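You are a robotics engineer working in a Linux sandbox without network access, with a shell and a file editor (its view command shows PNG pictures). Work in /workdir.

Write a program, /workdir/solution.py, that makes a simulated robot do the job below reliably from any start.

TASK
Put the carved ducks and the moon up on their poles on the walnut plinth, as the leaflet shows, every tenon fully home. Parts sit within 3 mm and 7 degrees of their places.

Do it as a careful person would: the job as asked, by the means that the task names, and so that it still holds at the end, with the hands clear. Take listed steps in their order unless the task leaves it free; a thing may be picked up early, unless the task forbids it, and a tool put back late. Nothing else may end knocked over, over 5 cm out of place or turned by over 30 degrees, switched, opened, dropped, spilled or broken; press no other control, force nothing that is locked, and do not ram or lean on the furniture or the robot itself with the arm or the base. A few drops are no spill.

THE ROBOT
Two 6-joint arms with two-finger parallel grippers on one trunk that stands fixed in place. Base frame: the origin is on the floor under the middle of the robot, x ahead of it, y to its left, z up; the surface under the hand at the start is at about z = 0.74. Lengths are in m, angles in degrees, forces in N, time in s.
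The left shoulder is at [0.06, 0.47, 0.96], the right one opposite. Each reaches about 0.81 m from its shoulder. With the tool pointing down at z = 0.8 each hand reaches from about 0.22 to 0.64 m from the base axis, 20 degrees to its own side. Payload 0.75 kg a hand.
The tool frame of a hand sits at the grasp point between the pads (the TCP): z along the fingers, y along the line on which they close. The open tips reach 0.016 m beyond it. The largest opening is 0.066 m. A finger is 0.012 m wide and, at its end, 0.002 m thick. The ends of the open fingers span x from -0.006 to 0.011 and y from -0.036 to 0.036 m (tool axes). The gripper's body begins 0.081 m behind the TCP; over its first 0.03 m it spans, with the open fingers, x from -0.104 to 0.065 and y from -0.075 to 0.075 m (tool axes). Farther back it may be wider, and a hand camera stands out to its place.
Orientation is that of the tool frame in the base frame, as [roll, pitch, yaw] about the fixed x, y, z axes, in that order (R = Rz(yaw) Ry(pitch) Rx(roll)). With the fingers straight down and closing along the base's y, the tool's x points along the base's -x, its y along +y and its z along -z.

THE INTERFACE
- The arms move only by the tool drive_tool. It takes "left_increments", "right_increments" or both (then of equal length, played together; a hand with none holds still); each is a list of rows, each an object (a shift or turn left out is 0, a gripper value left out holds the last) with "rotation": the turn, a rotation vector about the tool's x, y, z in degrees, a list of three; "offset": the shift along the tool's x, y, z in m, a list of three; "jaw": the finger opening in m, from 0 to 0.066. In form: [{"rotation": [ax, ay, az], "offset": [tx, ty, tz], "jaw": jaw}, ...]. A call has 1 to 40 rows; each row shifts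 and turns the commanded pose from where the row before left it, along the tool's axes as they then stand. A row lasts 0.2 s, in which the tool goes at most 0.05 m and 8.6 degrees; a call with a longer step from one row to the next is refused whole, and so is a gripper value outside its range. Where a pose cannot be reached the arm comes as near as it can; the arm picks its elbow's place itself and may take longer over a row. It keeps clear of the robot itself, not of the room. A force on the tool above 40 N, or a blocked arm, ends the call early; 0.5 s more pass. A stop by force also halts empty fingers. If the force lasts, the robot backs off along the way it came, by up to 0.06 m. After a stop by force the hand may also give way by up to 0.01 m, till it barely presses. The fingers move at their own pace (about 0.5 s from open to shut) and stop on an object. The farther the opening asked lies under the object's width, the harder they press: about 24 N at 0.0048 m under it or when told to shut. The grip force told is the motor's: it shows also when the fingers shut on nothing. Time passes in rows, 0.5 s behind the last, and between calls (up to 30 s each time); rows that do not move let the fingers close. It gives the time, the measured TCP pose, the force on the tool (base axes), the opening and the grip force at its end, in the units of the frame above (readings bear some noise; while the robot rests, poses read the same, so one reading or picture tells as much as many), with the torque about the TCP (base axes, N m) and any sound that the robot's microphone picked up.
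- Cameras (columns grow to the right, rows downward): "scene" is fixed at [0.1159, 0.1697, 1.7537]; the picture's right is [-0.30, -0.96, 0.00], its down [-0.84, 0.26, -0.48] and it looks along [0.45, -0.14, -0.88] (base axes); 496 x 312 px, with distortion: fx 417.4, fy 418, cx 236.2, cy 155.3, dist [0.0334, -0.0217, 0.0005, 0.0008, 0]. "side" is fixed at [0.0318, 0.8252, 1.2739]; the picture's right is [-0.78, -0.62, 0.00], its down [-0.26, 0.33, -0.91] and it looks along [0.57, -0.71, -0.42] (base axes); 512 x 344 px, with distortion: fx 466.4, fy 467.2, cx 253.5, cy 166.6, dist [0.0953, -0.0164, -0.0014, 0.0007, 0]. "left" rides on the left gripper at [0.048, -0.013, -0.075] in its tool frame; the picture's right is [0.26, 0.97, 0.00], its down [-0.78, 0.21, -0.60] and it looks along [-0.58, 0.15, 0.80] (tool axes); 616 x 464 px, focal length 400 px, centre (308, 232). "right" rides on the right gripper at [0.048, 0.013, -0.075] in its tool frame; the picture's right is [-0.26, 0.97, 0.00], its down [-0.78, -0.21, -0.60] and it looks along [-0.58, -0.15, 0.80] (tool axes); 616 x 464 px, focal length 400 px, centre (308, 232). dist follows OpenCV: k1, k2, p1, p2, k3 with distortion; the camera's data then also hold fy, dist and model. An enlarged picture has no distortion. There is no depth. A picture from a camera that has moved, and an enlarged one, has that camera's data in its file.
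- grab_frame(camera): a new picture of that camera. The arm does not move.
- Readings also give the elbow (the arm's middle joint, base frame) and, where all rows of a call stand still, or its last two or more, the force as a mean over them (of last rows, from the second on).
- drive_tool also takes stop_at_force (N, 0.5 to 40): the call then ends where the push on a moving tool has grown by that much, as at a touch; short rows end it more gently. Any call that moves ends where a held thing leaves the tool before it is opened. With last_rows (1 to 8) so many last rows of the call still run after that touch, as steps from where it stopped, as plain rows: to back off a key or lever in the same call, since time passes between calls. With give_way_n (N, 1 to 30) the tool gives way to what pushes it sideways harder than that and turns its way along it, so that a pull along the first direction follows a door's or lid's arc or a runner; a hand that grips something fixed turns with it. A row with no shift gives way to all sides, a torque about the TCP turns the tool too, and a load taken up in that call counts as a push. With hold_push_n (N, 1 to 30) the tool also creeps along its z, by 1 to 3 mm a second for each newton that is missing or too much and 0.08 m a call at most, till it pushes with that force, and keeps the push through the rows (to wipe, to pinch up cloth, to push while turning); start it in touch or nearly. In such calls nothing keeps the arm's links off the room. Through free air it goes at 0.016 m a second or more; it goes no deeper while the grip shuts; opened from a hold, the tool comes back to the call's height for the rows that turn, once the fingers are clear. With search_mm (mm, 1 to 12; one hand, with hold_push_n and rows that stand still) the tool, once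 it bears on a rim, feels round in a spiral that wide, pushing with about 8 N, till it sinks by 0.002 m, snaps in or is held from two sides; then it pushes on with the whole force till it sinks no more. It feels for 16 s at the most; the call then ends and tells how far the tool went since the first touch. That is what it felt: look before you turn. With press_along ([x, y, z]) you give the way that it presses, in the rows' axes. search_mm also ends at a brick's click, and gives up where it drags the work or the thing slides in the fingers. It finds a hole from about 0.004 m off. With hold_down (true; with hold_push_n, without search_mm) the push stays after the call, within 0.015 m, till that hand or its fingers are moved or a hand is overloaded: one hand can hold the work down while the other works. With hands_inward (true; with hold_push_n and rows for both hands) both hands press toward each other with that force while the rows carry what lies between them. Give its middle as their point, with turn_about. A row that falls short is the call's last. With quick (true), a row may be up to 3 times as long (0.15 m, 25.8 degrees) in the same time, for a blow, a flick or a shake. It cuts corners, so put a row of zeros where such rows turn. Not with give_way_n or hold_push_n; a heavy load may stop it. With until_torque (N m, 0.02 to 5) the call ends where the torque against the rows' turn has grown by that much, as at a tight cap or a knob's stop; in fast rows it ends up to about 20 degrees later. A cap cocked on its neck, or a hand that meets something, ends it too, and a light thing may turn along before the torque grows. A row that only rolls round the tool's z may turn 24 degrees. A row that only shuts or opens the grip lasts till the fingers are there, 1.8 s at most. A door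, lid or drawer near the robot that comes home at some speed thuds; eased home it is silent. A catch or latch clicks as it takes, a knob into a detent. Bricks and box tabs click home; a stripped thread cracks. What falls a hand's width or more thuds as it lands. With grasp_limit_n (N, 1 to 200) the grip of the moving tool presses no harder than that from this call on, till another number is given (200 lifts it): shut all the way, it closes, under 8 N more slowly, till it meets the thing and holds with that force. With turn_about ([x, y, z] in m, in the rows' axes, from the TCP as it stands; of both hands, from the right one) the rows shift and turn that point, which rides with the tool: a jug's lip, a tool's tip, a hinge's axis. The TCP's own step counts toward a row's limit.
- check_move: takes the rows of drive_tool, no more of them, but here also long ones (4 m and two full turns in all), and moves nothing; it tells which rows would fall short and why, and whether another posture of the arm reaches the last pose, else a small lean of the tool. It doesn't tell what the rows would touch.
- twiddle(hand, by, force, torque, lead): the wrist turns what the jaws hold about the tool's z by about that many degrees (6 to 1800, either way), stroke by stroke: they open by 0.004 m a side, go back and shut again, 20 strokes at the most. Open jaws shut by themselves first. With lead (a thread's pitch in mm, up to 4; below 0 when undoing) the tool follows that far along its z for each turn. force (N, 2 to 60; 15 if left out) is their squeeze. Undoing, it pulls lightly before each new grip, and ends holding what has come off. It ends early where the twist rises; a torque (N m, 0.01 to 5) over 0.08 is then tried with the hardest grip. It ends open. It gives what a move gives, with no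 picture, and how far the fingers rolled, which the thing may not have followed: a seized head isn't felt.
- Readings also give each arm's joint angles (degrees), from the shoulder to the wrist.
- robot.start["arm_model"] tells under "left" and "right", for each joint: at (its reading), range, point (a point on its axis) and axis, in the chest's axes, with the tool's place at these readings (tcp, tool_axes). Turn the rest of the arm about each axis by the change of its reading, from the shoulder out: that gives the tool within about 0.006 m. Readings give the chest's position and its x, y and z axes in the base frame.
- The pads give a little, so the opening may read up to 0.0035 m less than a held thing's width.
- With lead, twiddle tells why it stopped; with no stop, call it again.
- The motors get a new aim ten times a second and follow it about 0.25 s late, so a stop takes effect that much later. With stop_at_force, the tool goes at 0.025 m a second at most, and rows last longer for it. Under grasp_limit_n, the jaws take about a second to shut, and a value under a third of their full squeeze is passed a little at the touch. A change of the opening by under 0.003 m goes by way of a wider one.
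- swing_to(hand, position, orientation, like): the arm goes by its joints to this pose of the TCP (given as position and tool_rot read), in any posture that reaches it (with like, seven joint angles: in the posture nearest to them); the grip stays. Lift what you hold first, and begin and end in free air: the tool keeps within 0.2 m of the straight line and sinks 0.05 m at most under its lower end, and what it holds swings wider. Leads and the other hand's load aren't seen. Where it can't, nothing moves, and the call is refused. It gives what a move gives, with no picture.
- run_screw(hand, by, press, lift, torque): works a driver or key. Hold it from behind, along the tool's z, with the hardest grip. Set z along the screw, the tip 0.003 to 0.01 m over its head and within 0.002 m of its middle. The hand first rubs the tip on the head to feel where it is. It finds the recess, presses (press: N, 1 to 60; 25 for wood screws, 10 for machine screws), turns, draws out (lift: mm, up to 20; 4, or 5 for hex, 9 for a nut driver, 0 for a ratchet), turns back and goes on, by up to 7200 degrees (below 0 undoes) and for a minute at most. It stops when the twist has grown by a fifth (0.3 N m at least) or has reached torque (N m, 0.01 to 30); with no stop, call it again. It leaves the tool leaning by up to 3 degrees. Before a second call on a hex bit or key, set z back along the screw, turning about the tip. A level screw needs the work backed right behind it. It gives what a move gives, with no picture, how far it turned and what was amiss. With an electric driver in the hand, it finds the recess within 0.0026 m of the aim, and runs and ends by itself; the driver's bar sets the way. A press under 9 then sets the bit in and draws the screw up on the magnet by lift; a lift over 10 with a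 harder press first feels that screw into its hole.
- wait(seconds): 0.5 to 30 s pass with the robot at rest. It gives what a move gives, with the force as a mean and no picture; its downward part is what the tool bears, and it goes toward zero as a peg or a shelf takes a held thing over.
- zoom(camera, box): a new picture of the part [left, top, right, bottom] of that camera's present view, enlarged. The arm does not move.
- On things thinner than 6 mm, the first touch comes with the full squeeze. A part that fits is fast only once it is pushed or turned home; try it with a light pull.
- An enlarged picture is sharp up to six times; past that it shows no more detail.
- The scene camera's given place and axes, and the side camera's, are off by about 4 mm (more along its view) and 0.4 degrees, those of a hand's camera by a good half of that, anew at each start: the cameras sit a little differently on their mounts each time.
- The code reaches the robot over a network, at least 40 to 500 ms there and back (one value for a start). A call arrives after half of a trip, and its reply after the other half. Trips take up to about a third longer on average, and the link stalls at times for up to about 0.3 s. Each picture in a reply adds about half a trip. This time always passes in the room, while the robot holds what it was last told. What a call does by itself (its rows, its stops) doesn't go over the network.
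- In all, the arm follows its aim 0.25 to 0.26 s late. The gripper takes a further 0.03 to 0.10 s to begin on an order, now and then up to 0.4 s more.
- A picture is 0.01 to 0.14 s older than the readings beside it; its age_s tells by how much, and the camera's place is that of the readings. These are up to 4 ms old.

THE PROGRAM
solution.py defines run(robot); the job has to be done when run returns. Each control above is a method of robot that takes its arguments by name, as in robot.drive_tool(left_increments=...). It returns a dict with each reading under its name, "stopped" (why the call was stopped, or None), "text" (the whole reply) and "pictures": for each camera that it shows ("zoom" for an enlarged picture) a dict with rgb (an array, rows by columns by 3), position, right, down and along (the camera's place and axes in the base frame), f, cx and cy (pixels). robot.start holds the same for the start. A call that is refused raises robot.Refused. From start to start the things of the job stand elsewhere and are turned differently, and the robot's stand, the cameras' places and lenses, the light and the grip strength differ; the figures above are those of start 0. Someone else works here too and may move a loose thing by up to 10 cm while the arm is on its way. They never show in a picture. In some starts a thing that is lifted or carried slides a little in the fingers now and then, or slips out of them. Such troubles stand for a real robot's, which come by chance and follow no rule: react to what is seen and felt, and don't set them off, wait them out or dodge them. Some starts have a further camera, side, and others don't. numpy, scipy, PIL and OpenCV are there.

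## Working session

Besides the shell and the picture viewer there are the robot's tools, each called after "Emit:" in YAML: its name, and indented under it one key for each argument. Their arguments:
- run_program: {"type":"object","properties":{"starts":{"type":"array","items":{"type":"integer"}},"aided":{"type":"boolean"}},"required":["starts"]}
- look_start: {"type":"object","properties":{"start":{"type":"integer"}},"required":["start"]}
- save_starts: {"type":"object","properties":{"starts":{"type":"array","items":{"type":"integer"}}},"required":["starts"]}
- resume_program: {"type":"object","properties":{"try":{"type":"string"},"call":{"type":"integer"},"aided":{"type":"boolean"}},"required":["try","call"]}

Start 0 reads:
time_s: 0.0
left_position: [0.3456, 0.0713, 0.9616]
left_tool_rot: [178.9, -0.7, 179.7]
left_contact_force: [-0.3, -0.6, 0.5]
left_torque: [0.0, -0.01, -0.01]
left_grip_width: 0.0659
left_finger_force: 0.1
left_joint angles: [54.4, 28.8, 0.0, 67.5, 0.0, 85.0, 54.1]
left_elbow: [0.1767, 0.3108, 1.196]
right_position: [0.3695, -0.1931, 0.9879]
right_tool_rot: [-179.1, -0.9, -179.7]
right_contact_force: [-0.2, 0.4, 0.3]
right_torque: [-0.02, -0.02, 0.03]
right_grip_width: 0.0658
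right_finger_force: 0.0
right_joint angles: [41.8, 12.7, 0.0, 87.2, 0.0, 81.3, 41.5]
right_elbow: [0.154, -0.3901, 1.2379]
chest position: [-0.0, 0.0, 0.96]
chest axes: [[1.0, 0.0, 0.0], [0.0, 1.0, 0.0], [0.0, 0.0, 1.0]]
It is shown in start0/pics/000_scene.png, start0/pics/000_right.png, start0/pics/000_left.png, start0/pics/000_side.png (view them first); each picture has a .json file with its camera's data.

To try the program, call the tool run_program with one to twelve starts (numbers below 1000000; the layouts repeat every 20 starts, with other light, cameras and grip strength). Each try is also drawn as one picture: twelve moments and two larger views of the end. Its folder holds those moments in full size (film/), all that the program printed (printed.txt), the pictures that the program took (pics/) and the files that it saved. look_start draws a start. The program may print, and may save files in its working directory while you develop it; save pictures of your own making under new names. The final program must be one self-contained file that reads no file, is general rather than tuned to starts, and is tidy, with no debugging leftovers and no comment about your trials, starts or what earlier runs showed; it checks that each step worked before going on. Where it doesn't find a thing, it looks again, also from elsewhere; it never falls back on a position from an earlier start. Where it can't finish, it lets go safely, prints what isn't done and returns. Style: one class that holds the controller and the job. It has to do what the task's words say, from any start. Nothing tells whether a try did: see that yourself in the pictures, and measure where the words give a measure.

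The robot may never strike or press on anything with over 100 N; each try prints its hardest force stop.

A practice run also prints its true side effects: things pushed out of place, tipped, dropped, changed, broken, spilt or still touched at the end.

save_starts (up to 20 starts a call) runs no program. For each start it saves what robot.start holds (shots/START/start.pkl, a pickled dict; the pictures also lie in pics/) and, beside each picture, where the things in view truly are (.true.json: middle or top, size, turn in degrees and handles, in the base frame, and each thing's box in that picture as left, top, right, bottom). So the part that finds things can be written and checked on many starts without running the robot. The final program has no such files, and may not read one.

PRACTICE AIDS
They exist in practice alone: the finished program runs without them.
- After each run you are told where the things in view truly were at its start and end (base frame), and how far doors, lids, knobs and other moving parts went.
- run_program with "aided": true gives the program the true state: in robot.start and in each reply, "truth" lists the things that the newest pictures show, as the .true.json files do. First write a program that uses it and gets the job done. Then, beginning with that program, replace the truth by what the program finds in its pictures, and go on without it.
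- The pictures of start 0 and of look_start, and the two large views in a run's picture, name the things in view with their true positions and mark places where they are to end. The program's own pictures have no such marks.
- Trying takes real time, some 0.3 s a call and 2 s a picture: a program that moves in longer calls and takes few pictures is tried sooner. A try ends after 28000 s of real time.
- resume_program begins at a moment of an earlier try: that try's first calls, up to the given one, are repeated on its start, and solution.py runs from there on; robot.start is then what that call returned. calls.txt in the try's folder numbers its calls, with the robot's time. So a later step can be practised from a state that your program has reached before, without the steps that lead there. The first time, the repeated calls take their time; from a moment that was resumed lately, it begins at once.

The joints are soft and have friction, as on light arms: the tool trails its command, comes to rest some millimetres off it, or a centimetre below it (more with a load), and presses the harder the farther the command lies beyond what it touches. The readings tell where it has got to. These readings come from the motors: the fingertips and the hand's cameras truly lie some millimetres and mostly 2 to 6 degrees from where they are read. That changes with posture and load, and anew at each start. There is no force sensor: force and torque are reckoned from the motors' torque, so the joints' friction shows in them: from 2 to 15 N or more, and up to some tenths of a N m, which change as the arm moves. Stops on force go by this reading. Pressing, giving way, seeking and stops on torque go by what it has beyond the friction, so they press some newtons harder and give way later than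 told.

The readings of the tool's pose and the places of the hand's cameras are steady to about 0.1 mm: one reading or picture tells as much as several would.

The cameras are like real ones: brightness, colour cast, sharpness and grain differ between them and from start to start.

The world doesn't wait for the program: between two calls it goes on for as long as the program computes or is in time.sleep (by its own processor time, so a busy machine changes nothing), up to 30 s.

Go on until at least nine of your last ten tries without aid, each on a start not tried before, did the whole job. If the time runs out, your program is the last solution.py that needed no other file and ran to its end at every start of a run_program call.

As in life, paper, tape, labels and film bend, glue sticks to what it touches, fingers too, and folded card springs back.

```bash
cd /workdir; ls -laR . | head -50; cat start0/pics/*.json; nproc; free -g; python3 -c "import cv2, scipy, numpy, PIL; print(cv2.__version__, scipy.__version__, numpy.__version__, PIL.__version__)"
```

```text
.:
total 16
drwxr-xr-x  4 agent agent 4096 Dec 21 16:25 .
drwxr-xr-x 22 root  root  4096 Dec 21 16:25 ..
drwxr-xr-x  2 agent agent 4096 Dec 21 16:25 pics
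drwxr-xr-x  3 agent agent 4096 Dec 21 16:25 start0

./pics:
total 8
drwxr-xr-x 2 agent agent 4096 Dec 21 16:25 .
drwxr-xr-x 4 agent agent 4096 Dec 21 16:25 ..

./start0:
total 12
drwxr-xr-x 3 agent agent 4096 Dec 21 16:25 .
drwxr-xr-x 4 agent agent 4096 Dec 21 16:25 ..
drwxr-xr-x 2 agent agent 4096 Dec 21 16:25 pics

./start0/pics:
total 1192
drwxr-xr-x 2 agent agent   4096 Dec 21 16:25 .
drwxr-xr-x 3 agent agent   4096 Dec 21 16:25 ..
-rw-r--r-- 1 agent agent    196 Jan  1  1970 000_left.json
-rw-r--r-- 1 agent agent 327660 Jan  1  1970 000_left.png
-rw-r--r-- 1 agent agent    200 Jan  1  1970 000_right.json
-rw-r--r-- 1 agent agent 343704 Jan  1  1970 000_right.png
-rw-r--r-- 1 agent agent    276 Jan  1  1970 000_scene.json
-rw-r--r-- 1 agent agent 241214 Jan  1  1970 000_scene.png
-rw-r--r-- 1 agent agent    278 Jan  1  1970 000_side.json
-rw-r--r-- 1 agent agent 282493 Jan  1  1970 000_side.png
{"position": [0.2979, 0.0576, 1.0362], "right": [-0.2512, 0.9677, 0.022], "down": [0.7846, 0.1903, 0.5901], "along": [0.5669, 0.1656, -0.807], "f": 400.3, "cx": 308.0, "cy": 232.0, "age_s": 0.025}{"position": [0.3231, -0.1801, 1.0636], "right": [0.2505, 0.968, -0.0181], "down": [0.7867, -0.1927, 0.5865], "along": [0.5642, -0.1613, -0.8097], "f": 400.3, "cx": 308.0, "cy": 232.0, "age_s": 0.029}{"position": [0.1159, 0.1697, 1.7537], "right": [-0.2954, -0.9554, 0.0], "down": [-0.8406, 0.2599, -0.4753], "along": [0.4541, -0.1404, -0.8798], "f": 417.4, "cx": 236.2, "cy": 155.3, "fy": 418.0, "dist": [0.0334, -0.0217, 0.0005, 0.0008, 0], "model": "radial", "age_s": 0.03}{"position": [0.0318, 0.8252, 1.2739], "right": [-0.7809, -0.6247, 0.0], "down": [-0.2628, 0.3284, -0.9072], "along": [0.5668, -0.7084, -0.4206], "f": 466.4, "cx": 253.5, "cy": 166.6, "fy": 467.2, "dist": [0.0953, -0.0164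, -0.0014, 0.0007, 0], "model": "radial", "age_s": 0.027}2
               total        used        free      shared  buff/cache   available
Mem:               3           0           3           0           0           3
Swap:              0           0           0
4.12.0 1.16.1 2.3.5 12.3.0
```

View /workdir/start0/pics/000_scene.png

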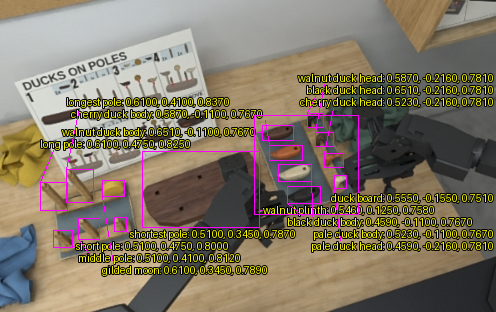

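View /workdir/start0/pics/000_right.png

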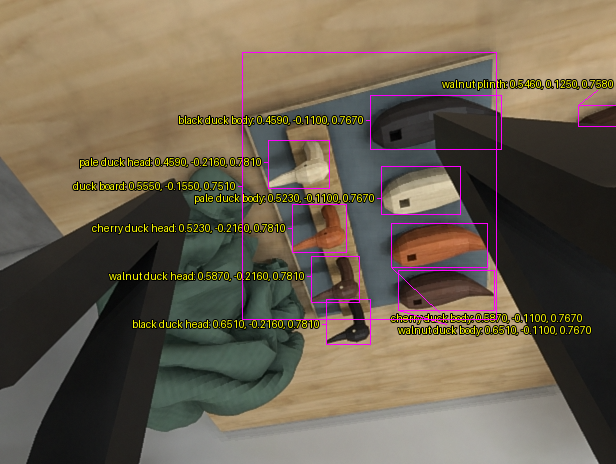

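View /workdir/start0/pics/000_left.png

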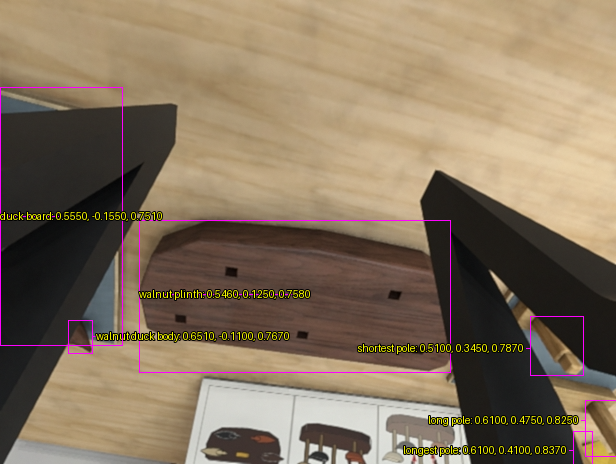

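View /workdir/start0/pics/000_side.png

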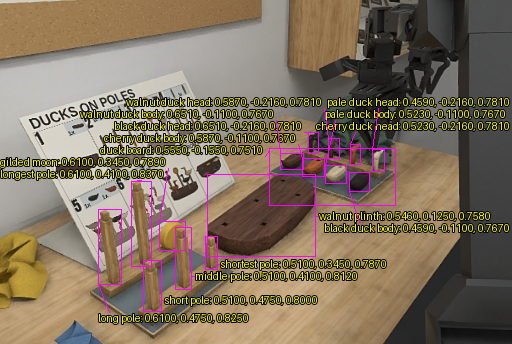

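Emit:
save_starts:
  starts: [0,1,2,3,4,5,6,7,8,9,10,11,12,13,14,15,16,17,18,19]

```text
shots/0: start.pkl, pics/000_scene.true.json, pics/000_right.true.json, pics/000_left.true.json, pics/000_side.true.json
shots/1: start.pkl, pics/000_scene.true.json, pics/000_right.true.json, pics/000_left.true.json, pics/000_side.true.json
shots/2: start.pkl, pics/000_scene.true.json, pics/000_right.true.json, pics/000_left.true.json, pics/000_side.true.json
shots/3: start.pkl, pics/000_scene.true.json, pics/000_right.true.json, pics/000_left.true.json, pics/000_side.true.json
shots/4: start.pkl, pics/000_scene.true.json, pics/000_right.true.json, pics/000_left.true.json, pics/000_side.true.json
shots/5: start.pkl, pics/000_scene.true.json, pics/000_right.true.json, pics/000_left.true.json, pics/000_side.true.json
shots/6: start.pkl, pics/000_scene.true.json, pics/000_right.true.json, pics/000_left.true.json, pics/000_side.true.json
shots/7: start.pkl, pics/000_scene.true.json, pics/000_right.true.json, pics/000_left.true.json, pics/000_side.true.json
shots/8: start.pkl, pics/000_scene.true.json, pics/000_right.true.json, pics/000_left.true.json, pics/000_side.true.json
shots/9: start.pkl, pics/000_scene.true.json, pics/000_right.true.json, pics/000_left.true.json, pics/000_side.true.json
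shots/10: start.pkl, pics/000_scene.true.json, pics/000_right.true.json, pics/000_left.true.json, pics/000_side.true.json
shots/11: start.pkl, pics/000_scene.true.json, pics/000_right.true.json, pics/000_left.true.json, pics/000_side.true.json
shots/12: start.pkl, pics/000_scene.true.json, pics/000_right.true.json, pics/000_left.true.json, pics/000_side.true.json
shots/13: start.pkl, pics/000_scene.true.json, pics/000_right.true.json, pics/000_left.true.json, pics/000_side.true.json
shots/14: start.pkl, pics/000_scene.true.json, pics/000_right.true.json, pics/000_left.true.json, pics/000_side.true.json
shots/15: start.pkl, pics/000_scene.true.json, pics/000_right.true.json, pics/000_left.true.json, pics/000_side.true.json
shots/16: start.pkl, pics/000_scene.true.json, pics/000_right.true.json, pics/000_left.true.json, pics/000_side.true.json
shots/17: start.pkl, pics/000_scene.true.json, pics/000_right.true.json, pics/000_left.true.json, pics/000_side.true.json
shots/18: start.pkl, pics/000_scene.true.json, pics/000_right.true.json, pics/000_left.true.json, pics/000_side.true.json
shots/19: start.pkl, pics/000_scene.true.json, pics/000_right.true.json, pics/000_left.true.json, pics/000_side.true.json
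```

```bash
cd /workdir; cat > solution.py <<'EOF'
import numpy as np, pickle
from PIL import Image
def run(robot):
    print({k:(v if k not in('pictures',) else list(v)) for k,v in robot.start.items()})
    for i,box in enumerate([[10,30,210,180],[10,60,110,135],[100,30,200,105],[20,110,120,185],[110,85,210,160],[130,130,270,240],[30,160,150,270],[240,100,370,220]]):
        r=robot.zoom(camera='scene',box=box)
        print({k:(v if k!='rgb' else v.shape) for k,v in r['pictures']['zoom'].items()})
    print(r['text'])
    for i,box in enumerate([[20,80,250,270],[80,170,240,335],[200,140,400,260]]):
        r=robot.zoom(camera='side',box=box)
EOF
```

```text
(no output)
```

Emit:
run_program:
  starts: [0]
  aided: true

```text
start 0: the program ran to its end; ended at 5 s after 11 calls; force stops 0; side effects: none; picture: runs/002_start0/film.png
truly, at the start (base frame, m): walnut plinth middle [0.546, 0.125, 0.758], turned -85.0 degrees; shortest pole middle [0.51, 0.345, 0.787], turned -90.0 degrees; cherry duck body middle [0.587, -0.11, 0.767], turned -90.0 degrees; cherry duck head middle [0.523, -0.216, 0.781], turned -90.0 degrees; short pole middle [0.51, 0.475, 0.8], turned -90.0 degrees; black duck body middle [0.459, -0.11, 0.767], turned -90.0 degrees; black duck head middle [0.651, -0.216, 0.781], turned -90.0 degrees; middle pole middle [0.51, 0.41, 0.812], turned -90.0 degrees; pale duck body middle [0.523, -0.11, 0.767], turned -90.0 degrees; pale duck head middle [0.459, -0.216, 0.781], turned -90.0 degrees; long pole middle [0.61, 0.475, 0.825], turned -90.0 degrees; walnut duck body middle [0.651, -0.11, 0.767], turned -90.0 degrees; walnut duck head middle [0.587, -0.216, 0.781], turned -90.0 degrees; longest pole middle [0.61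, 0.41, 0.837], turned -90.0 degrees; gilded moon middle [0.61, 0.345, 0.789], turned -90.0 degrees; duck board middle [0.555, -0.155, 0.751], turned -90.0 degrees
truly, at the end (base frame, m): walnut plinth middle [0.546, 0.125, 0.758], turned -85.0 degrees; shortest pole middle [0.51, 0.345, 0.787], turned -90.0 degrees; cherry duck body middle [0.587, -0.11, 0.767], turned -90.0 degrees; cherry duck head middle [0.523, -0.216, 0.781], turned -90.0 degrees; short pole middle [0.51, 0.475, 0.8], turned -90.0 degrees; black duck body middle [0.459, -0.11, 0.767], turned -90.0 degrees; black duck head middle [0.651, -0.216, 0.781], turned -90.0 degrees; middle pole middle [0.51, 0.41, 0.812], turned -90.0 degrees; pale duck body middle [0.523, -0.11, 0.767], turned -90.0 degrees; pale duck head middle [0.459, -0.216, 0.781], turned -90.0 degrees; long pole middle [0.61, 0.475, 0.825], turned -90.0 degrees; walnut duck body middle [0.651, -0.11, 0.767], turned -90.0 degrees; walnut duck head middle [0.587, -0.216, 0.781], turned -90.0 degrees; longest pole middle [0.61, 0.41, 0.837], turned -90.0 degrees; gilded moon middle [0.61, 0.345, 0.789], turned -90.0 degrees; duck board middle [0.555, -0.155, 0.751], turned -90.0 degrees
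2275], [0.3711, -0.1918, 0.1228]], 'axis': [[0.0, 0.0, 1.0], [-0.6665, 0.7455, 0.0], [0.0, 0.0, 0.0], [-0.6665, 0.7455, 0.0], [0.7342, 0.6564, -0.1733], [-0.6665, 0.7455, 0.0], [-0.0168, -0.015, -0.9997]], 'slides': [False, False, False, False, False, False, False], 'tcp': [0.3696, -0.1932, 0.0278], 'tool_axes': [[-0.9999, -0.0052, 0.0161], [-0.0054, 0.9999, -0.0149], [-0.016, -0.015, -0.9998]]}}}
{'position': array([0.1159, 0.1697, 1.7537]), 'right': array([-0.2954, -0.9554,  0.    ]), 'down': array([-0.8406,  0.2599, -0.4753]), 'along': array([ 0.4541, -0.1404, -0.8798]), 'f': 869.7, 'cx': 509.3, 'cy': 260.1, 'age_s': 0.054, 'rgb': (312, 496, 3)}
{'position': array([0.1159, 0.1697, 1.7537]), 'right': array([-0.2954, -0.9554,  0.    ]), 'down': array([-0.8406,  0.2599, -0.4753]), 'along': array([ 0.4541, -0.1404, -0.8798]), 'f': 1742.4, 'cx': 979.3, 'cy': 395.9, 'age_s': 0.055, 'rgb': (312, 496, 3)}
{'position': array([0.1159, 0.1697, 1.7537]), 'right': array([-0.2954, -0.9554,  0.    ]), 'down': array([-0.8406,  0.2599, -0.4753]), 'along': array([ 0.4541, -0.1404, -0.8798]), 'f': 1740.4, 'cx': 606.3, 'cy': 520.5, 'age_s': 0.033, 'rgb': (312, 496, 3)}
{'position': array([0.1159, 0.1697, 1.7537]), 'right': array([-0.2954, -0.9554,  0.    ]), 'down': array([-0.8406,  0.2599, -0.4753]), 'along': array([ 0.4541, -0.1404, -0.8798]), 'f': 1740.4, 'cx': 937.8, 'cy': 188.2, 'age_s': 0.024, 'rgb': (312, 496, 3)}
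{'position': array([0.1159, 0.1697, 1.7537]), 'right': array([-0.2954, -0.9554,  0.    ]), 'down': array([-0.8406,  0.2599, -0.4753]), 'along': array([ 0.4541, -0.1404, -0.8798]), 'f': 1736.6, 'cx': 564.3, 'cy': 291.9, 'age_s': 0.036, 'rgb': (312, 496, 3)}
{'position': array([0.1159, 0.1697, 1.7537]), 'right': array([-0.2954, -0.9554,  0.    ]), 'down': array([-0.8406,  0.2599, -0.4753]), 'along': array([ 0.4541, -0.1404, -0.8798]), 'f': 1185.7, 'cx': 350.5, 'cy': 71.7, 'age_s': 0.057, 'rgb': (312, 496, 3)}
{'position': array([0.1159, 0.1697, 1.7537]), 'right': array([-0.2954, -0.9554,  0.    ]), 'down': array([-0.8406,  0.2599, -0.4753]), 'along': array([ 0.4541, -0.1404, -0.8798]), 'f': 1188.4, 'cx': 662.1, 'cy': -13.3, 'age_s': 0.025, 'rgb': (312, 496, 3)}
{'position': array([0.1159, 0.1697, 1.7537]), 'right': array([-0.2954, -0.9554,  0.    ]), 'down': array([-0.8406,  0.2599, -0.4753]), 'along': array([ 0.4541, -0.1404, -0.8798]), 'f': 1086.4, 'cx': 69.4, 'cy': 143.5, 'age_s': 0.053, 'rgb': (312, 496, 3)}
2.60 times; it has an f, cx and cy of its own
```

```bash
cd /workdir; ls -R runs/002_start0 shots/0; cat runs/002_start0/printed.txt | head -c 9000; echo; cat shots/0/pics/000_scene.true.json
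```

```text
runs/002_start0:
calls.txt
film
film.png
pics
printed.txt
solution.py

runs/002_start0/film:
00_0s.png
01_0s.png
02_0s.png
03_0s.png
04_0s.png
05_0s.png
06_5s.png
07_5s.png
08_5s.png
09_5s.png
10_5s.png
11_5s.png

runs/002_start0/pics:
000_left.json
000_left.png
000_right.json
000_right.png
000_scene.json
000_scene.png
000_side.json
000_side.png
001_zoom.json
001_zoom.png
002_zoom.json
002_zoom.png
003_zoom.json
003_zoom.png
004_zoom.json
004_zoom.png
005_zoom.json
005_zoom.png
006_zoom.json
006_zoom.png
007_zoom.json
007_zoom.png
008_zoom.json
008_zoom.png
009_zoom.json
009_zoom.png
010_zoom.json
010_zoom.png
011_zoom.json
011_zoom.png

shots/0:
pics
start.pkl

shots/0/pics:
000_left.json
000_left.png
000_left.true.json
000_right.json
000_right.png
000_right.true.json
000_scene.json
000_scene.png
000_scene.true.json
000_side.json
000_side.png
000_side.true.json
{'stopped': None, 'text': 'time_s: 0.0\nleft_position: [0.3456, 0.0713, 0.9616]\nleft_tool_rot: [178.9, -0.7, 179.7]\nleft_contact_force: [-0.3, -0.6, 0.5]\nleft_torque: [0.0, -0.01, -0.01]\nleft_grip_width: 0.0659\nleft_finger_force: 0.1\nleft_joint angles: [54.4, 28.8, 0.0, 67.5, 0.0, 85.0, 54.1]\nleft_elbow: [0.1767, 0.3108, 1.196]\nright_position: [0.3695, -0.1931, 0.9879]\nright_tool_rot: [-179.1, -0.9, -179.7]\nright_contact_force: [-0.2, 0.4, 0.3]\nright_torque: [-0.02, -0.02, 0.03]\nright_grip_width: 0.0658\nright_finger_force: 0.0\nright_joint angles: [41.8, 12.7, 0.0, 87.2, 0.0, 81.3, 41.5]\nright_elbow: [0.154, -0.3901, 1.2379]\nchest position: [-0.0, 0.0, 0.96]\nchest axes: [[1.0, 0.0, 0.0], [0.0, 1.0, 0.0], [0.0, 0.0, 1.0]]', 'time_s': 0.0, 'left_position': [0.3456, 0.0713, 0.9616], 'left_tool_rot': [178.9, -0.7, 179.7], 'left_contact_force': [-0.3, -0.6, 0.5], 'left_torque': [0.0, -0.01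, -0.01], 'left_grip_width': 0.0659, 'left_finger_force': 0.1, 'left_joint angles': [54.4, 28.8, 0.0, 67.5, 0.0, 85.0, 54.1], 'left_elbow': [0.1767, 0.3108, 1.196], 'right_position': [0.3695, -0.1931, 0.9879], 'right_tool_rot': [-179.1, -0.9, -179.7], 'right_contact_force': [-0.2, 0.4, 0.3], 'right_torque': [-0.02, -0.02, 0.03], 'right_grip_width': 0.0658, 'right_finger_force': 0.0, 'right_joint angles': [41.8, 12.7, 0.0, 87.2, 0.0, 81.3, 41.5], 'right_elbow': [0.154, -0.3901, 1.2379], 'chest position': [-0.0, 0.0, 0.96], 'chest axes': [[1.0, 0.0, 0.0], [0.0, 1.0, 0.0], [0.0, 0.0, 1.0]], 'truth': [{'name': 'walnut plinth', 'centre': [0.546, 0.125, 0.758], 'size': [0.306, 0.13, 0.037], 'yaw': -85.0, 'tilt': 0, 'foot_top_z': [0.74, 0.777]}, {'name': 'shortest pole', 'centre': [0.51, 0.345, 0.787], 'size': [0.016, 0.016, 0.073], 'yaw': -90.0, 'tilt': 0, 'foot_top_z': [0.751, 0.824]}, {'name': 'cherry duck body', 'centre': [0.587, -0.11, 0.767], 'size': [0.091, 0.031, 0.037], 'yaw': -90.0, 'tilt': 0, 'foot_top_z': [0.749, 0.786]}, {'name': 'cherry duck head', 'centre': [0.523, -0.216, 0.781], 'size': [0.045, 0.015, 0.061], 'yaw': -90.0, 'tilt': 0, 'foot_top_z': [0.751, 0.812]}, {'name': 'short pole', 'centre': [0.51, 0.475, 0.8], 'size': [0.016, 0.016, 0.098], 'yaw': -90.0, 'tilt': 0, 'foot_top_z': [0.751, 0.849]}, {'name': 'black duck body', 'centre': [0.459, -0.11, 0.767], 'size': [0.091, 0.031, 0.037], 'yaw': -90.0, 'tilt': 0, 'foot_top_z': [0.749, 0.786]}, {'name': 'black duck head', 'centre': [0.651, -0.216, 0.781], 'size': [0.045, 0.015, 0.061], 'yaw': -90.0, 'tilt': 0, 'foot_top_z': [0.751, 0.812]}, {'name': 'middle pole', 'centre': [0.51, 0.41, 0.812], 'size': [0.016, 0.016, 0.123], 'yaw': -90.0, 'tilt': 0, 'foot_top_z': [0.751, 0.874]}, {'name': 'pale duck body', 'centre':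 [0.523, -0.11, 0.767], 'size': [0.091, 0.031, 0.037], 'yaw': -90.0, 'tilt': 0, 'foot_top_z': [0.749, 0.786]}, {'name': 'pale duck head', 'centre': [0.459, -0.216, 0.781], 'size': [0.045, 0.015, 0.061], 'yaw': -90.0, 'tilt': 0, 'foot_top_z': [0.751, 0.812]}, {'name': 'long pole', 'centre': [0.61, 0.475, 0.825], 'size': [0.016, 0.016, 0.148], 'yaw': -90.0, 'tilt': 0, 'foot_top_z': [0.751, 0.899]}, {'name': 'walnut duck body', 'centre': [0.651, -0.11, 0.767], 'size': [0.091, 0.031, 0.037], 'yaw': -90.0, 'tilt': 0, 'foot_top_z': [0.749, 0.786]}, {'name': 'walnut duck head', 'centre': [0.587, -0.216, 0.781], 'size': [0.045, 0.015, 0.061], 'yaw': -90.0, 'tilt': 0, 'foot_top_z': [0.751, 0.812]}, {'name': 'longest pole', 'centre': [0.61, 0.41, 0.837], 'size': [0.016, 0.016, 0.173], 'yaw': -90.0, 'tilt': 0, 'foot_top_z': [0.751, 0.924]}, {'name': 'gilded moon', 'centre': [0.61, 0.345, 0.789], 'size': [0.052, 0.018, 0.049], 'yaw': -90.0, 'tilt': 0, 'foot_top_z': [0.765, 0.814]}, {'name': 'duck board', 'centre': [0.555, -0.155, 0.751], 'size': [0.2, 0.255, 0.023], 'yaw': -90.0, 'tilt': 0, 'foot_top_z': [0.74, 0.763]}], 'pictures': ['scene', 'right', 'left', 'side'], 'arm_model': {'left': {'at': [54.41, 28.79, 0.0, 67.53, 0.0, 85.0, 54.08], 'range': [[-175.0, 175.0], [-104.0, 70.0], [0.0, 0.0], [2.0, 178.0], [-175.0, 175.0], [-105.0, 126.0], [-175.0, 175.0]], 'point': [[0.06, 0.47, -0.0481], [0.06, 0.47, 0.0], [0.06, 0.47, 0.0], [0.1745, 0.3101, 0.2342], [0.2901, 0.1484, 0.2122], [0.348, 0.0676, 0.2012], [0.3466, 0.0696, 0.0965]], 'axis': [[0.0, 0.0, -1.0], [0.8132, 0.582, 0.0], [0.0, 0.0, 0.0], [0.8132, 0.582, 0.0], [-0.5785, 0.8083, 0.11], [0.8132, 0.582, 0.0], [0.0134, -0.0186, 0.9997]], 'slides': [False, False, False, False, False, False, False], 'tcp': [0.3454, 0.0713, 0.0015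], 'tool_axes': [[-0.9999, 0.0049, 0.0127], [0.0051, 0.9998, 0.0186], [-0.0126, 0.0186, -0.9997]]}, 'right': {'at': [41.8, 12.75, 0.0, 87.23, 0.0, 81.31, 41.45], 'range': [[-175.0, 175.0], [-104.0, 70.0], [0.0, 0.0], [2.0, 178.0], [-175.0, 175.0], [-105.0, 126.0], [-175.0, 175.0]], 'point': [[0.06, -0.47, -0.048], [0.06, -0.47, 0.0], [0.06, -0.47, 0.0], [0.1526, -0.3872, 0.2795], [0.2995, -0.2559, 0.2448], [0.3729, -0.1902, 0.2275], [0.3711, -0.1918, 0.1228]], 'axis': [[0.0, 0.0, 1.0], [-0.6665, 0.7455, 0.0], [0.0, 0.0, 0.0], [-0.6665, 0.7455, 0.0], [0.7342, 0.6564, -0.1733], [-0.6665, 0.7455, 0.0], [-0.0168, -0.015, -0.9997]], 'slides': [False, False, False, False, False, False, False], 'tcp': [0.3696, -0.1932, 0.0278], 'tool_axes': [[-0.9999, -0.0052, 0.0161], [-0.0054, 0.9999, -0.0149], [-0.016, -0.015, -0.9998]]}}}
{'position': array([0.1159, 0.1697, 1.7537]), 'right': array([-0.2954, -0.9554,  0.    ]), 'down': array([-0.8406,  0.2599, -0.4753]), 'along': array([ 0.4541, -0.1404, -0.8798]), 'f': 869.7, 'cx': 509.3, 'cy': 260.1, 'age_s': 0.054, 'rgb': (312, 496, 3)}
{'position': array([0.1159, 0.1697, 1.7537]), 'right': array([-0.2954, -0.9554,  0.    ]), 'down': array([-0.8406,  0.2599, -0.4753]), 'along': array([ 0.4541, -0.1404, -0.8798]), 'f': 1742.4, 'cx': 979.3, 'cy': 395.9, 'age_s': 0.055, 'rgb': (312, 496, 3)}
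{'position': array([0.1159, 0.1697, 1.7537]), 'right': array([-0.2954, -0.9554,  0.    ]), 'down': array([-0.8406,  0.2599, -0.4753]), 'along': array([ 0.4541, -0.1404, -0.8798]), 'f': 1740.4, 'cx': 606.3, 'cy': 520.5, 'age_s': 0.033, 'rgb': (312, 496, 3)}
{'position': array([0.1159, 0.1697, 1.7537]), 'right': array([-0.2954, -0.9554,  0.    ]), 'down': array([-0.8406,  0.2599, -0.4753]), 'along': array([ 0.4541, -0.1404, -0.8798]), 'f': 1740.4, 'cx': 937.8, 'cy': 188.2, 'age_s': 0.024, 'rgb': (312, 496, 3)}
{'position': array([0.1159, 0.1697, 1.7537]), 'right': array([-0.2954, -0.9554,  0.    ]), 'down': array([-0.8406,  0.2599, -0.4753]), 'along': array([ 0.4541, -0.1404, -0.8798]), 'f': 1736.6, 'cx': 564.3, 'cy': 291.9, 'age_s': 0.036, 'rgb': (312, 496, 3)}
{'position': array([0.1159, 0.1697, 1.7537]), 'right': array([-0.2954, -0.9554,  0.    ]), 'down': array([-0.8406,  0.2599, -0.4753]), 'along': array([ 0.4541, -0.1404, -0.8798]), 'f': 1185.7, 'cx': 350.5, 'cy': 71.7, 'age_s': 0.057, 'rgb': (312, 496, 3)}
{'position': array([0.1159, 0.1697, 1.7537]), 'right': array([-0.2954, -0.9554,  0.    ]), 'down': array([-0.8406,  0.2599, -0.4753]), 'along': array([ 0.4541, -0.1404, -0.8798]), 'f': 1188.4, 'cx': 662.1, 'cy': -13.3, 'age_s': 0.025, 'rgb': (312, 496, 3)}
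{'position': array([0.1159, 0.1697, 1.7537]), 'right': array([-0.2954, -0.9554,  0.    ]), 'down': array([-0.8406,  0.2599, -0.4753]), 'along': array([ 0.4541, -0.1404, -0.8798]), 'f': 1086.4, 'cx': 69.4, 'cy': 143.5, 'age_s': 0.053, 'rgb': (312, 496, 3)}
2.60 times; it has an f, cx and cy of its own

{"time_s": 0.0, "things": [{"name": "walnut plinth", "centre": [0.546, 0.125, 0.758], "size": [0.306, 0.13, 0.037], "yaw": -85.0, "tilt": 0, "foot_top_z": [0.74, 0.777], "box": [142, 151, 259, 227]}, {"name": "shortest pole", "centre": [0.51, 0.345, 0.787], "size": [0.016, 0.016, 0.073], "yaw": -90.0, "tilt": 0, "foot_top_z": [0.751, 0.824], "box": [114, 217, 126, 231]}, {"name": "cherry duck body", "centre": [0.587, -0.11, 0.767], "size": [0.091, 0.031, 0.037], "yaw": -90.0, "tilt": 0, "foot_top_z": [0.749, 0.786], "box": [269, 145, 302, 160]}, {"name": "cherry duck head", "centre": [0.523, -0.216, 0.781], "size": [0.045, 0.015, 0.061], "yaw": -90.0, "tilt": 0, "foot_top_z": [0.751, 0.812], "box": [324, 153, 343, 167]}, {"name": "short pole", "centre": [0.51, 0.475, 0.8], "size": [0.016, 0.016, 0.098], "yaw": -90.0, "tilt": 0, "foot_top_z": [0.751, 0.849], "box": [53, 230, 72, 247]}, {"name": "black duck body", "centre": [0.459, -0.11, 0.767], "size": [0.091, 0.031, 0.037], "yaw": -90.0, "tilt": 0, "foot_top_z": [0.749, 0.786], "box": [287, 186, 320, 203]}, {"name": "black duck head", "centre": [0.651, -0.216, 0.781], "size": [0.045, 0.015, 0.061], "yaw": -90.0, "tilt": 0, "foot_top_z": [0.751, 0.812], "box": [307, 113, 323, 127]}, {"name": "middle pole", "centre": [0.51, 0.41, 0.812], "size": [0.016, 0.016, 0.123], "yaw": -90.0, "tilt": 0, "foot_top_z": [0.751, 0.874], "box": [78, 218, 99, 239]}, {"name": "pale duck body", "centre": [0.523, -0.11, 0.767], "size": [0.091,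 0.031, 0.037], "yaw": -90.0, "tilt": 0, "foot_top_z": [0.749, 0.786], "box": [278, 164, 311, 181]}, {"name": "pale duck head", "centre": [0.459, -0.216, 0.781], "size": [0.045, 0.015, 0.061], "yaw": -90.0, "tilt": 0, "foot_top_z": [0.751, 0.812], "box": [334, 175, 346, 188]}, {"name": "long pole", "centre": [0.61, 0.475, 0.825], "size": [0.016, 0.016, 0.148], "yaw": -90.0, "tilt": 0, "foot_top_z": [0.751, 0.899], "box": [40, 182, 67, 210]}, {"name": "walnut duck body", "centre": [0.651, -0.11, 0.767], "size": [0.091, 0.031, 0.037], "yaw": -90.0, "tilt": 0, "foot_top_z": [0.749, 0.786], "box": [262, 125, 293, 140]}, {"name": "walnut duck head", "centre": [0.587, -0.216, 0.781], "size": [0.045, 0.015, 0.061], "yaw": -90.0, "tilt": 0, "foot_top_z": [0.751, 0.812], "box": [315, 132, 333, 146]}, {"name": "longest pole", "centre": [0.61, 0.41, 0.837], "size": [0.016, 0.016, 0.173], "yaw": -90.0, "tilt": 0, "foot_top_z": [0.751, 0.924], "box": [66, 169, 93, 202]}, {"name": "gilded moon", "centre": [0.61, 0.345, 0.789], "size": [0.052, 0.018, 0.049], "yaw": -90.0, "tilt": 0, "foot_top_z": [0.765, 0.814], "box": [102, 180, 124, 196]}, {"name": "duck board", "centre": [0.555, -0.155, 0.751], "size": [0.2, 0.255, 0.023], "yaw": -90.0, "tilt": 0, "foot_top_z": [0.74, 0.763], "box": [254, 115, 358, 214]}]}
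```

View /workdir/runs/002_start0/film.png

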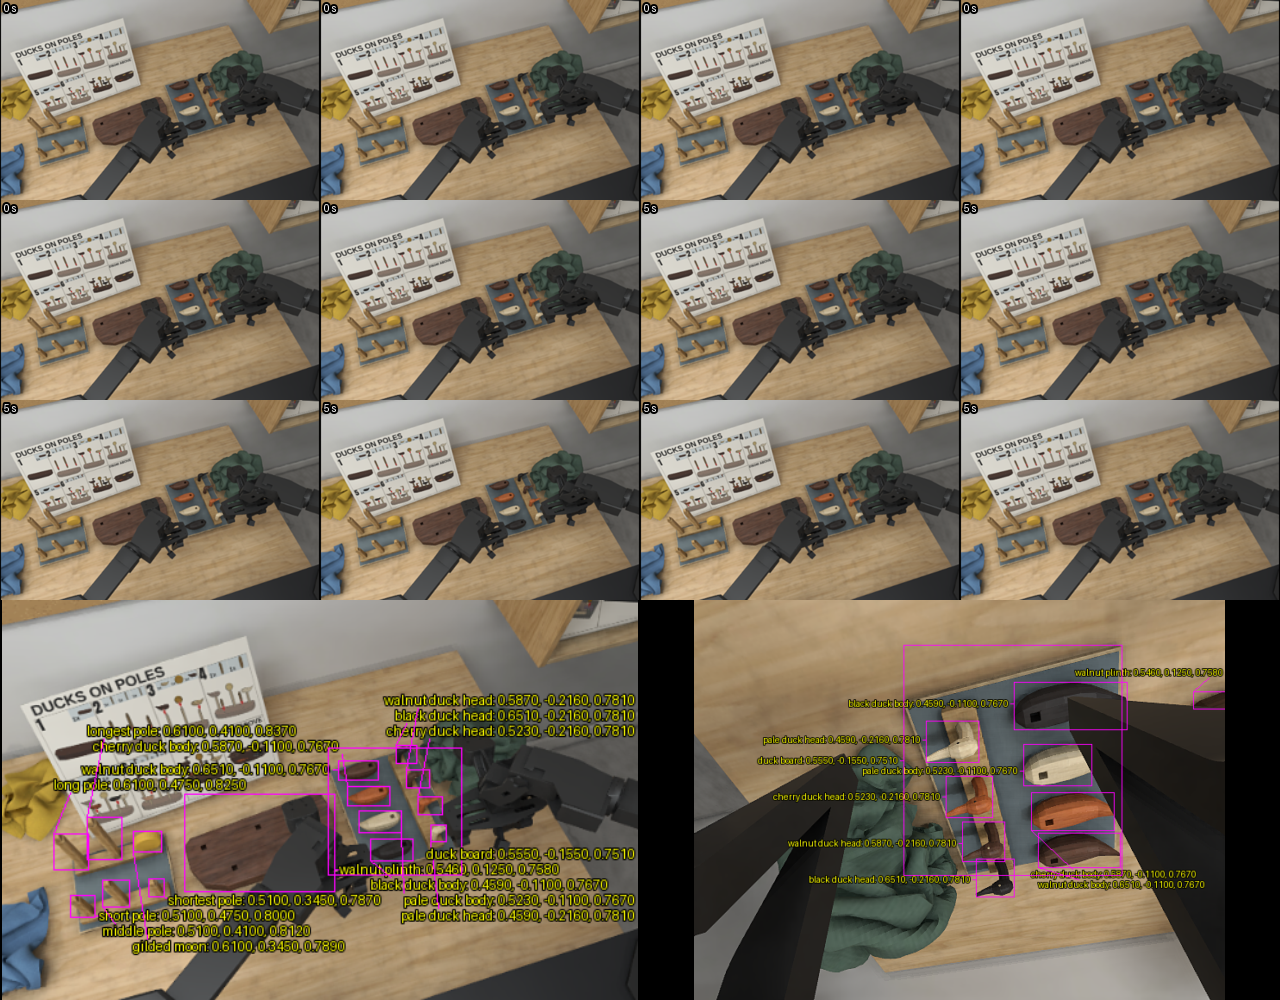

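```bash
cd /workdir; mkdir -p tmp; cat > mont.py <<'EOF'
import sys, numpy as np
from PIL import Image, ImageDraw
def mont(files, cols, out, scale=1.0, label=True):
    ims=[Image.open(f).convert('RGB') if isinstance(f,str) else Image.fromarray(f) for f in files]
    ims=[im.resize((int(im.width*scale),int(im.height*scale)),Image.LANCZOS) for im in ims]
    w=max(i.width for i in ims);h=max(i.height for i in ims)
    rows=(len(ims)+cols-1)//cols
    M=Image.new('RGB',(w*cols,h*rows))
    for k,im in enumerate(ims):
        if label and isinstance(files[k],str):
            ImageDraw.Draw(im).text((2,2),'/'.join(files[k].split('/')[-3:]),fill=(255,255,0))
        M.paste(im,((k%cols)*w,(k//cols)*h))
    M.save(out)
if __name__=='__main__':
    mont(sys.argv[4:],int(sys.argv[2]),sys.argv[1],float(sys.argv[3]))
EOF
python3 mont.py tmp/a.png 2 1.7 runs/002_start0/pics/00[2-5]_zoom.png; python3 mont.py tmp/b.png 2 1.6 runs/002_start0/pics/00[6-9]_zoom.png runs/002_start0/pics/01[01]_zoom.png
```

```text
(no output)
```

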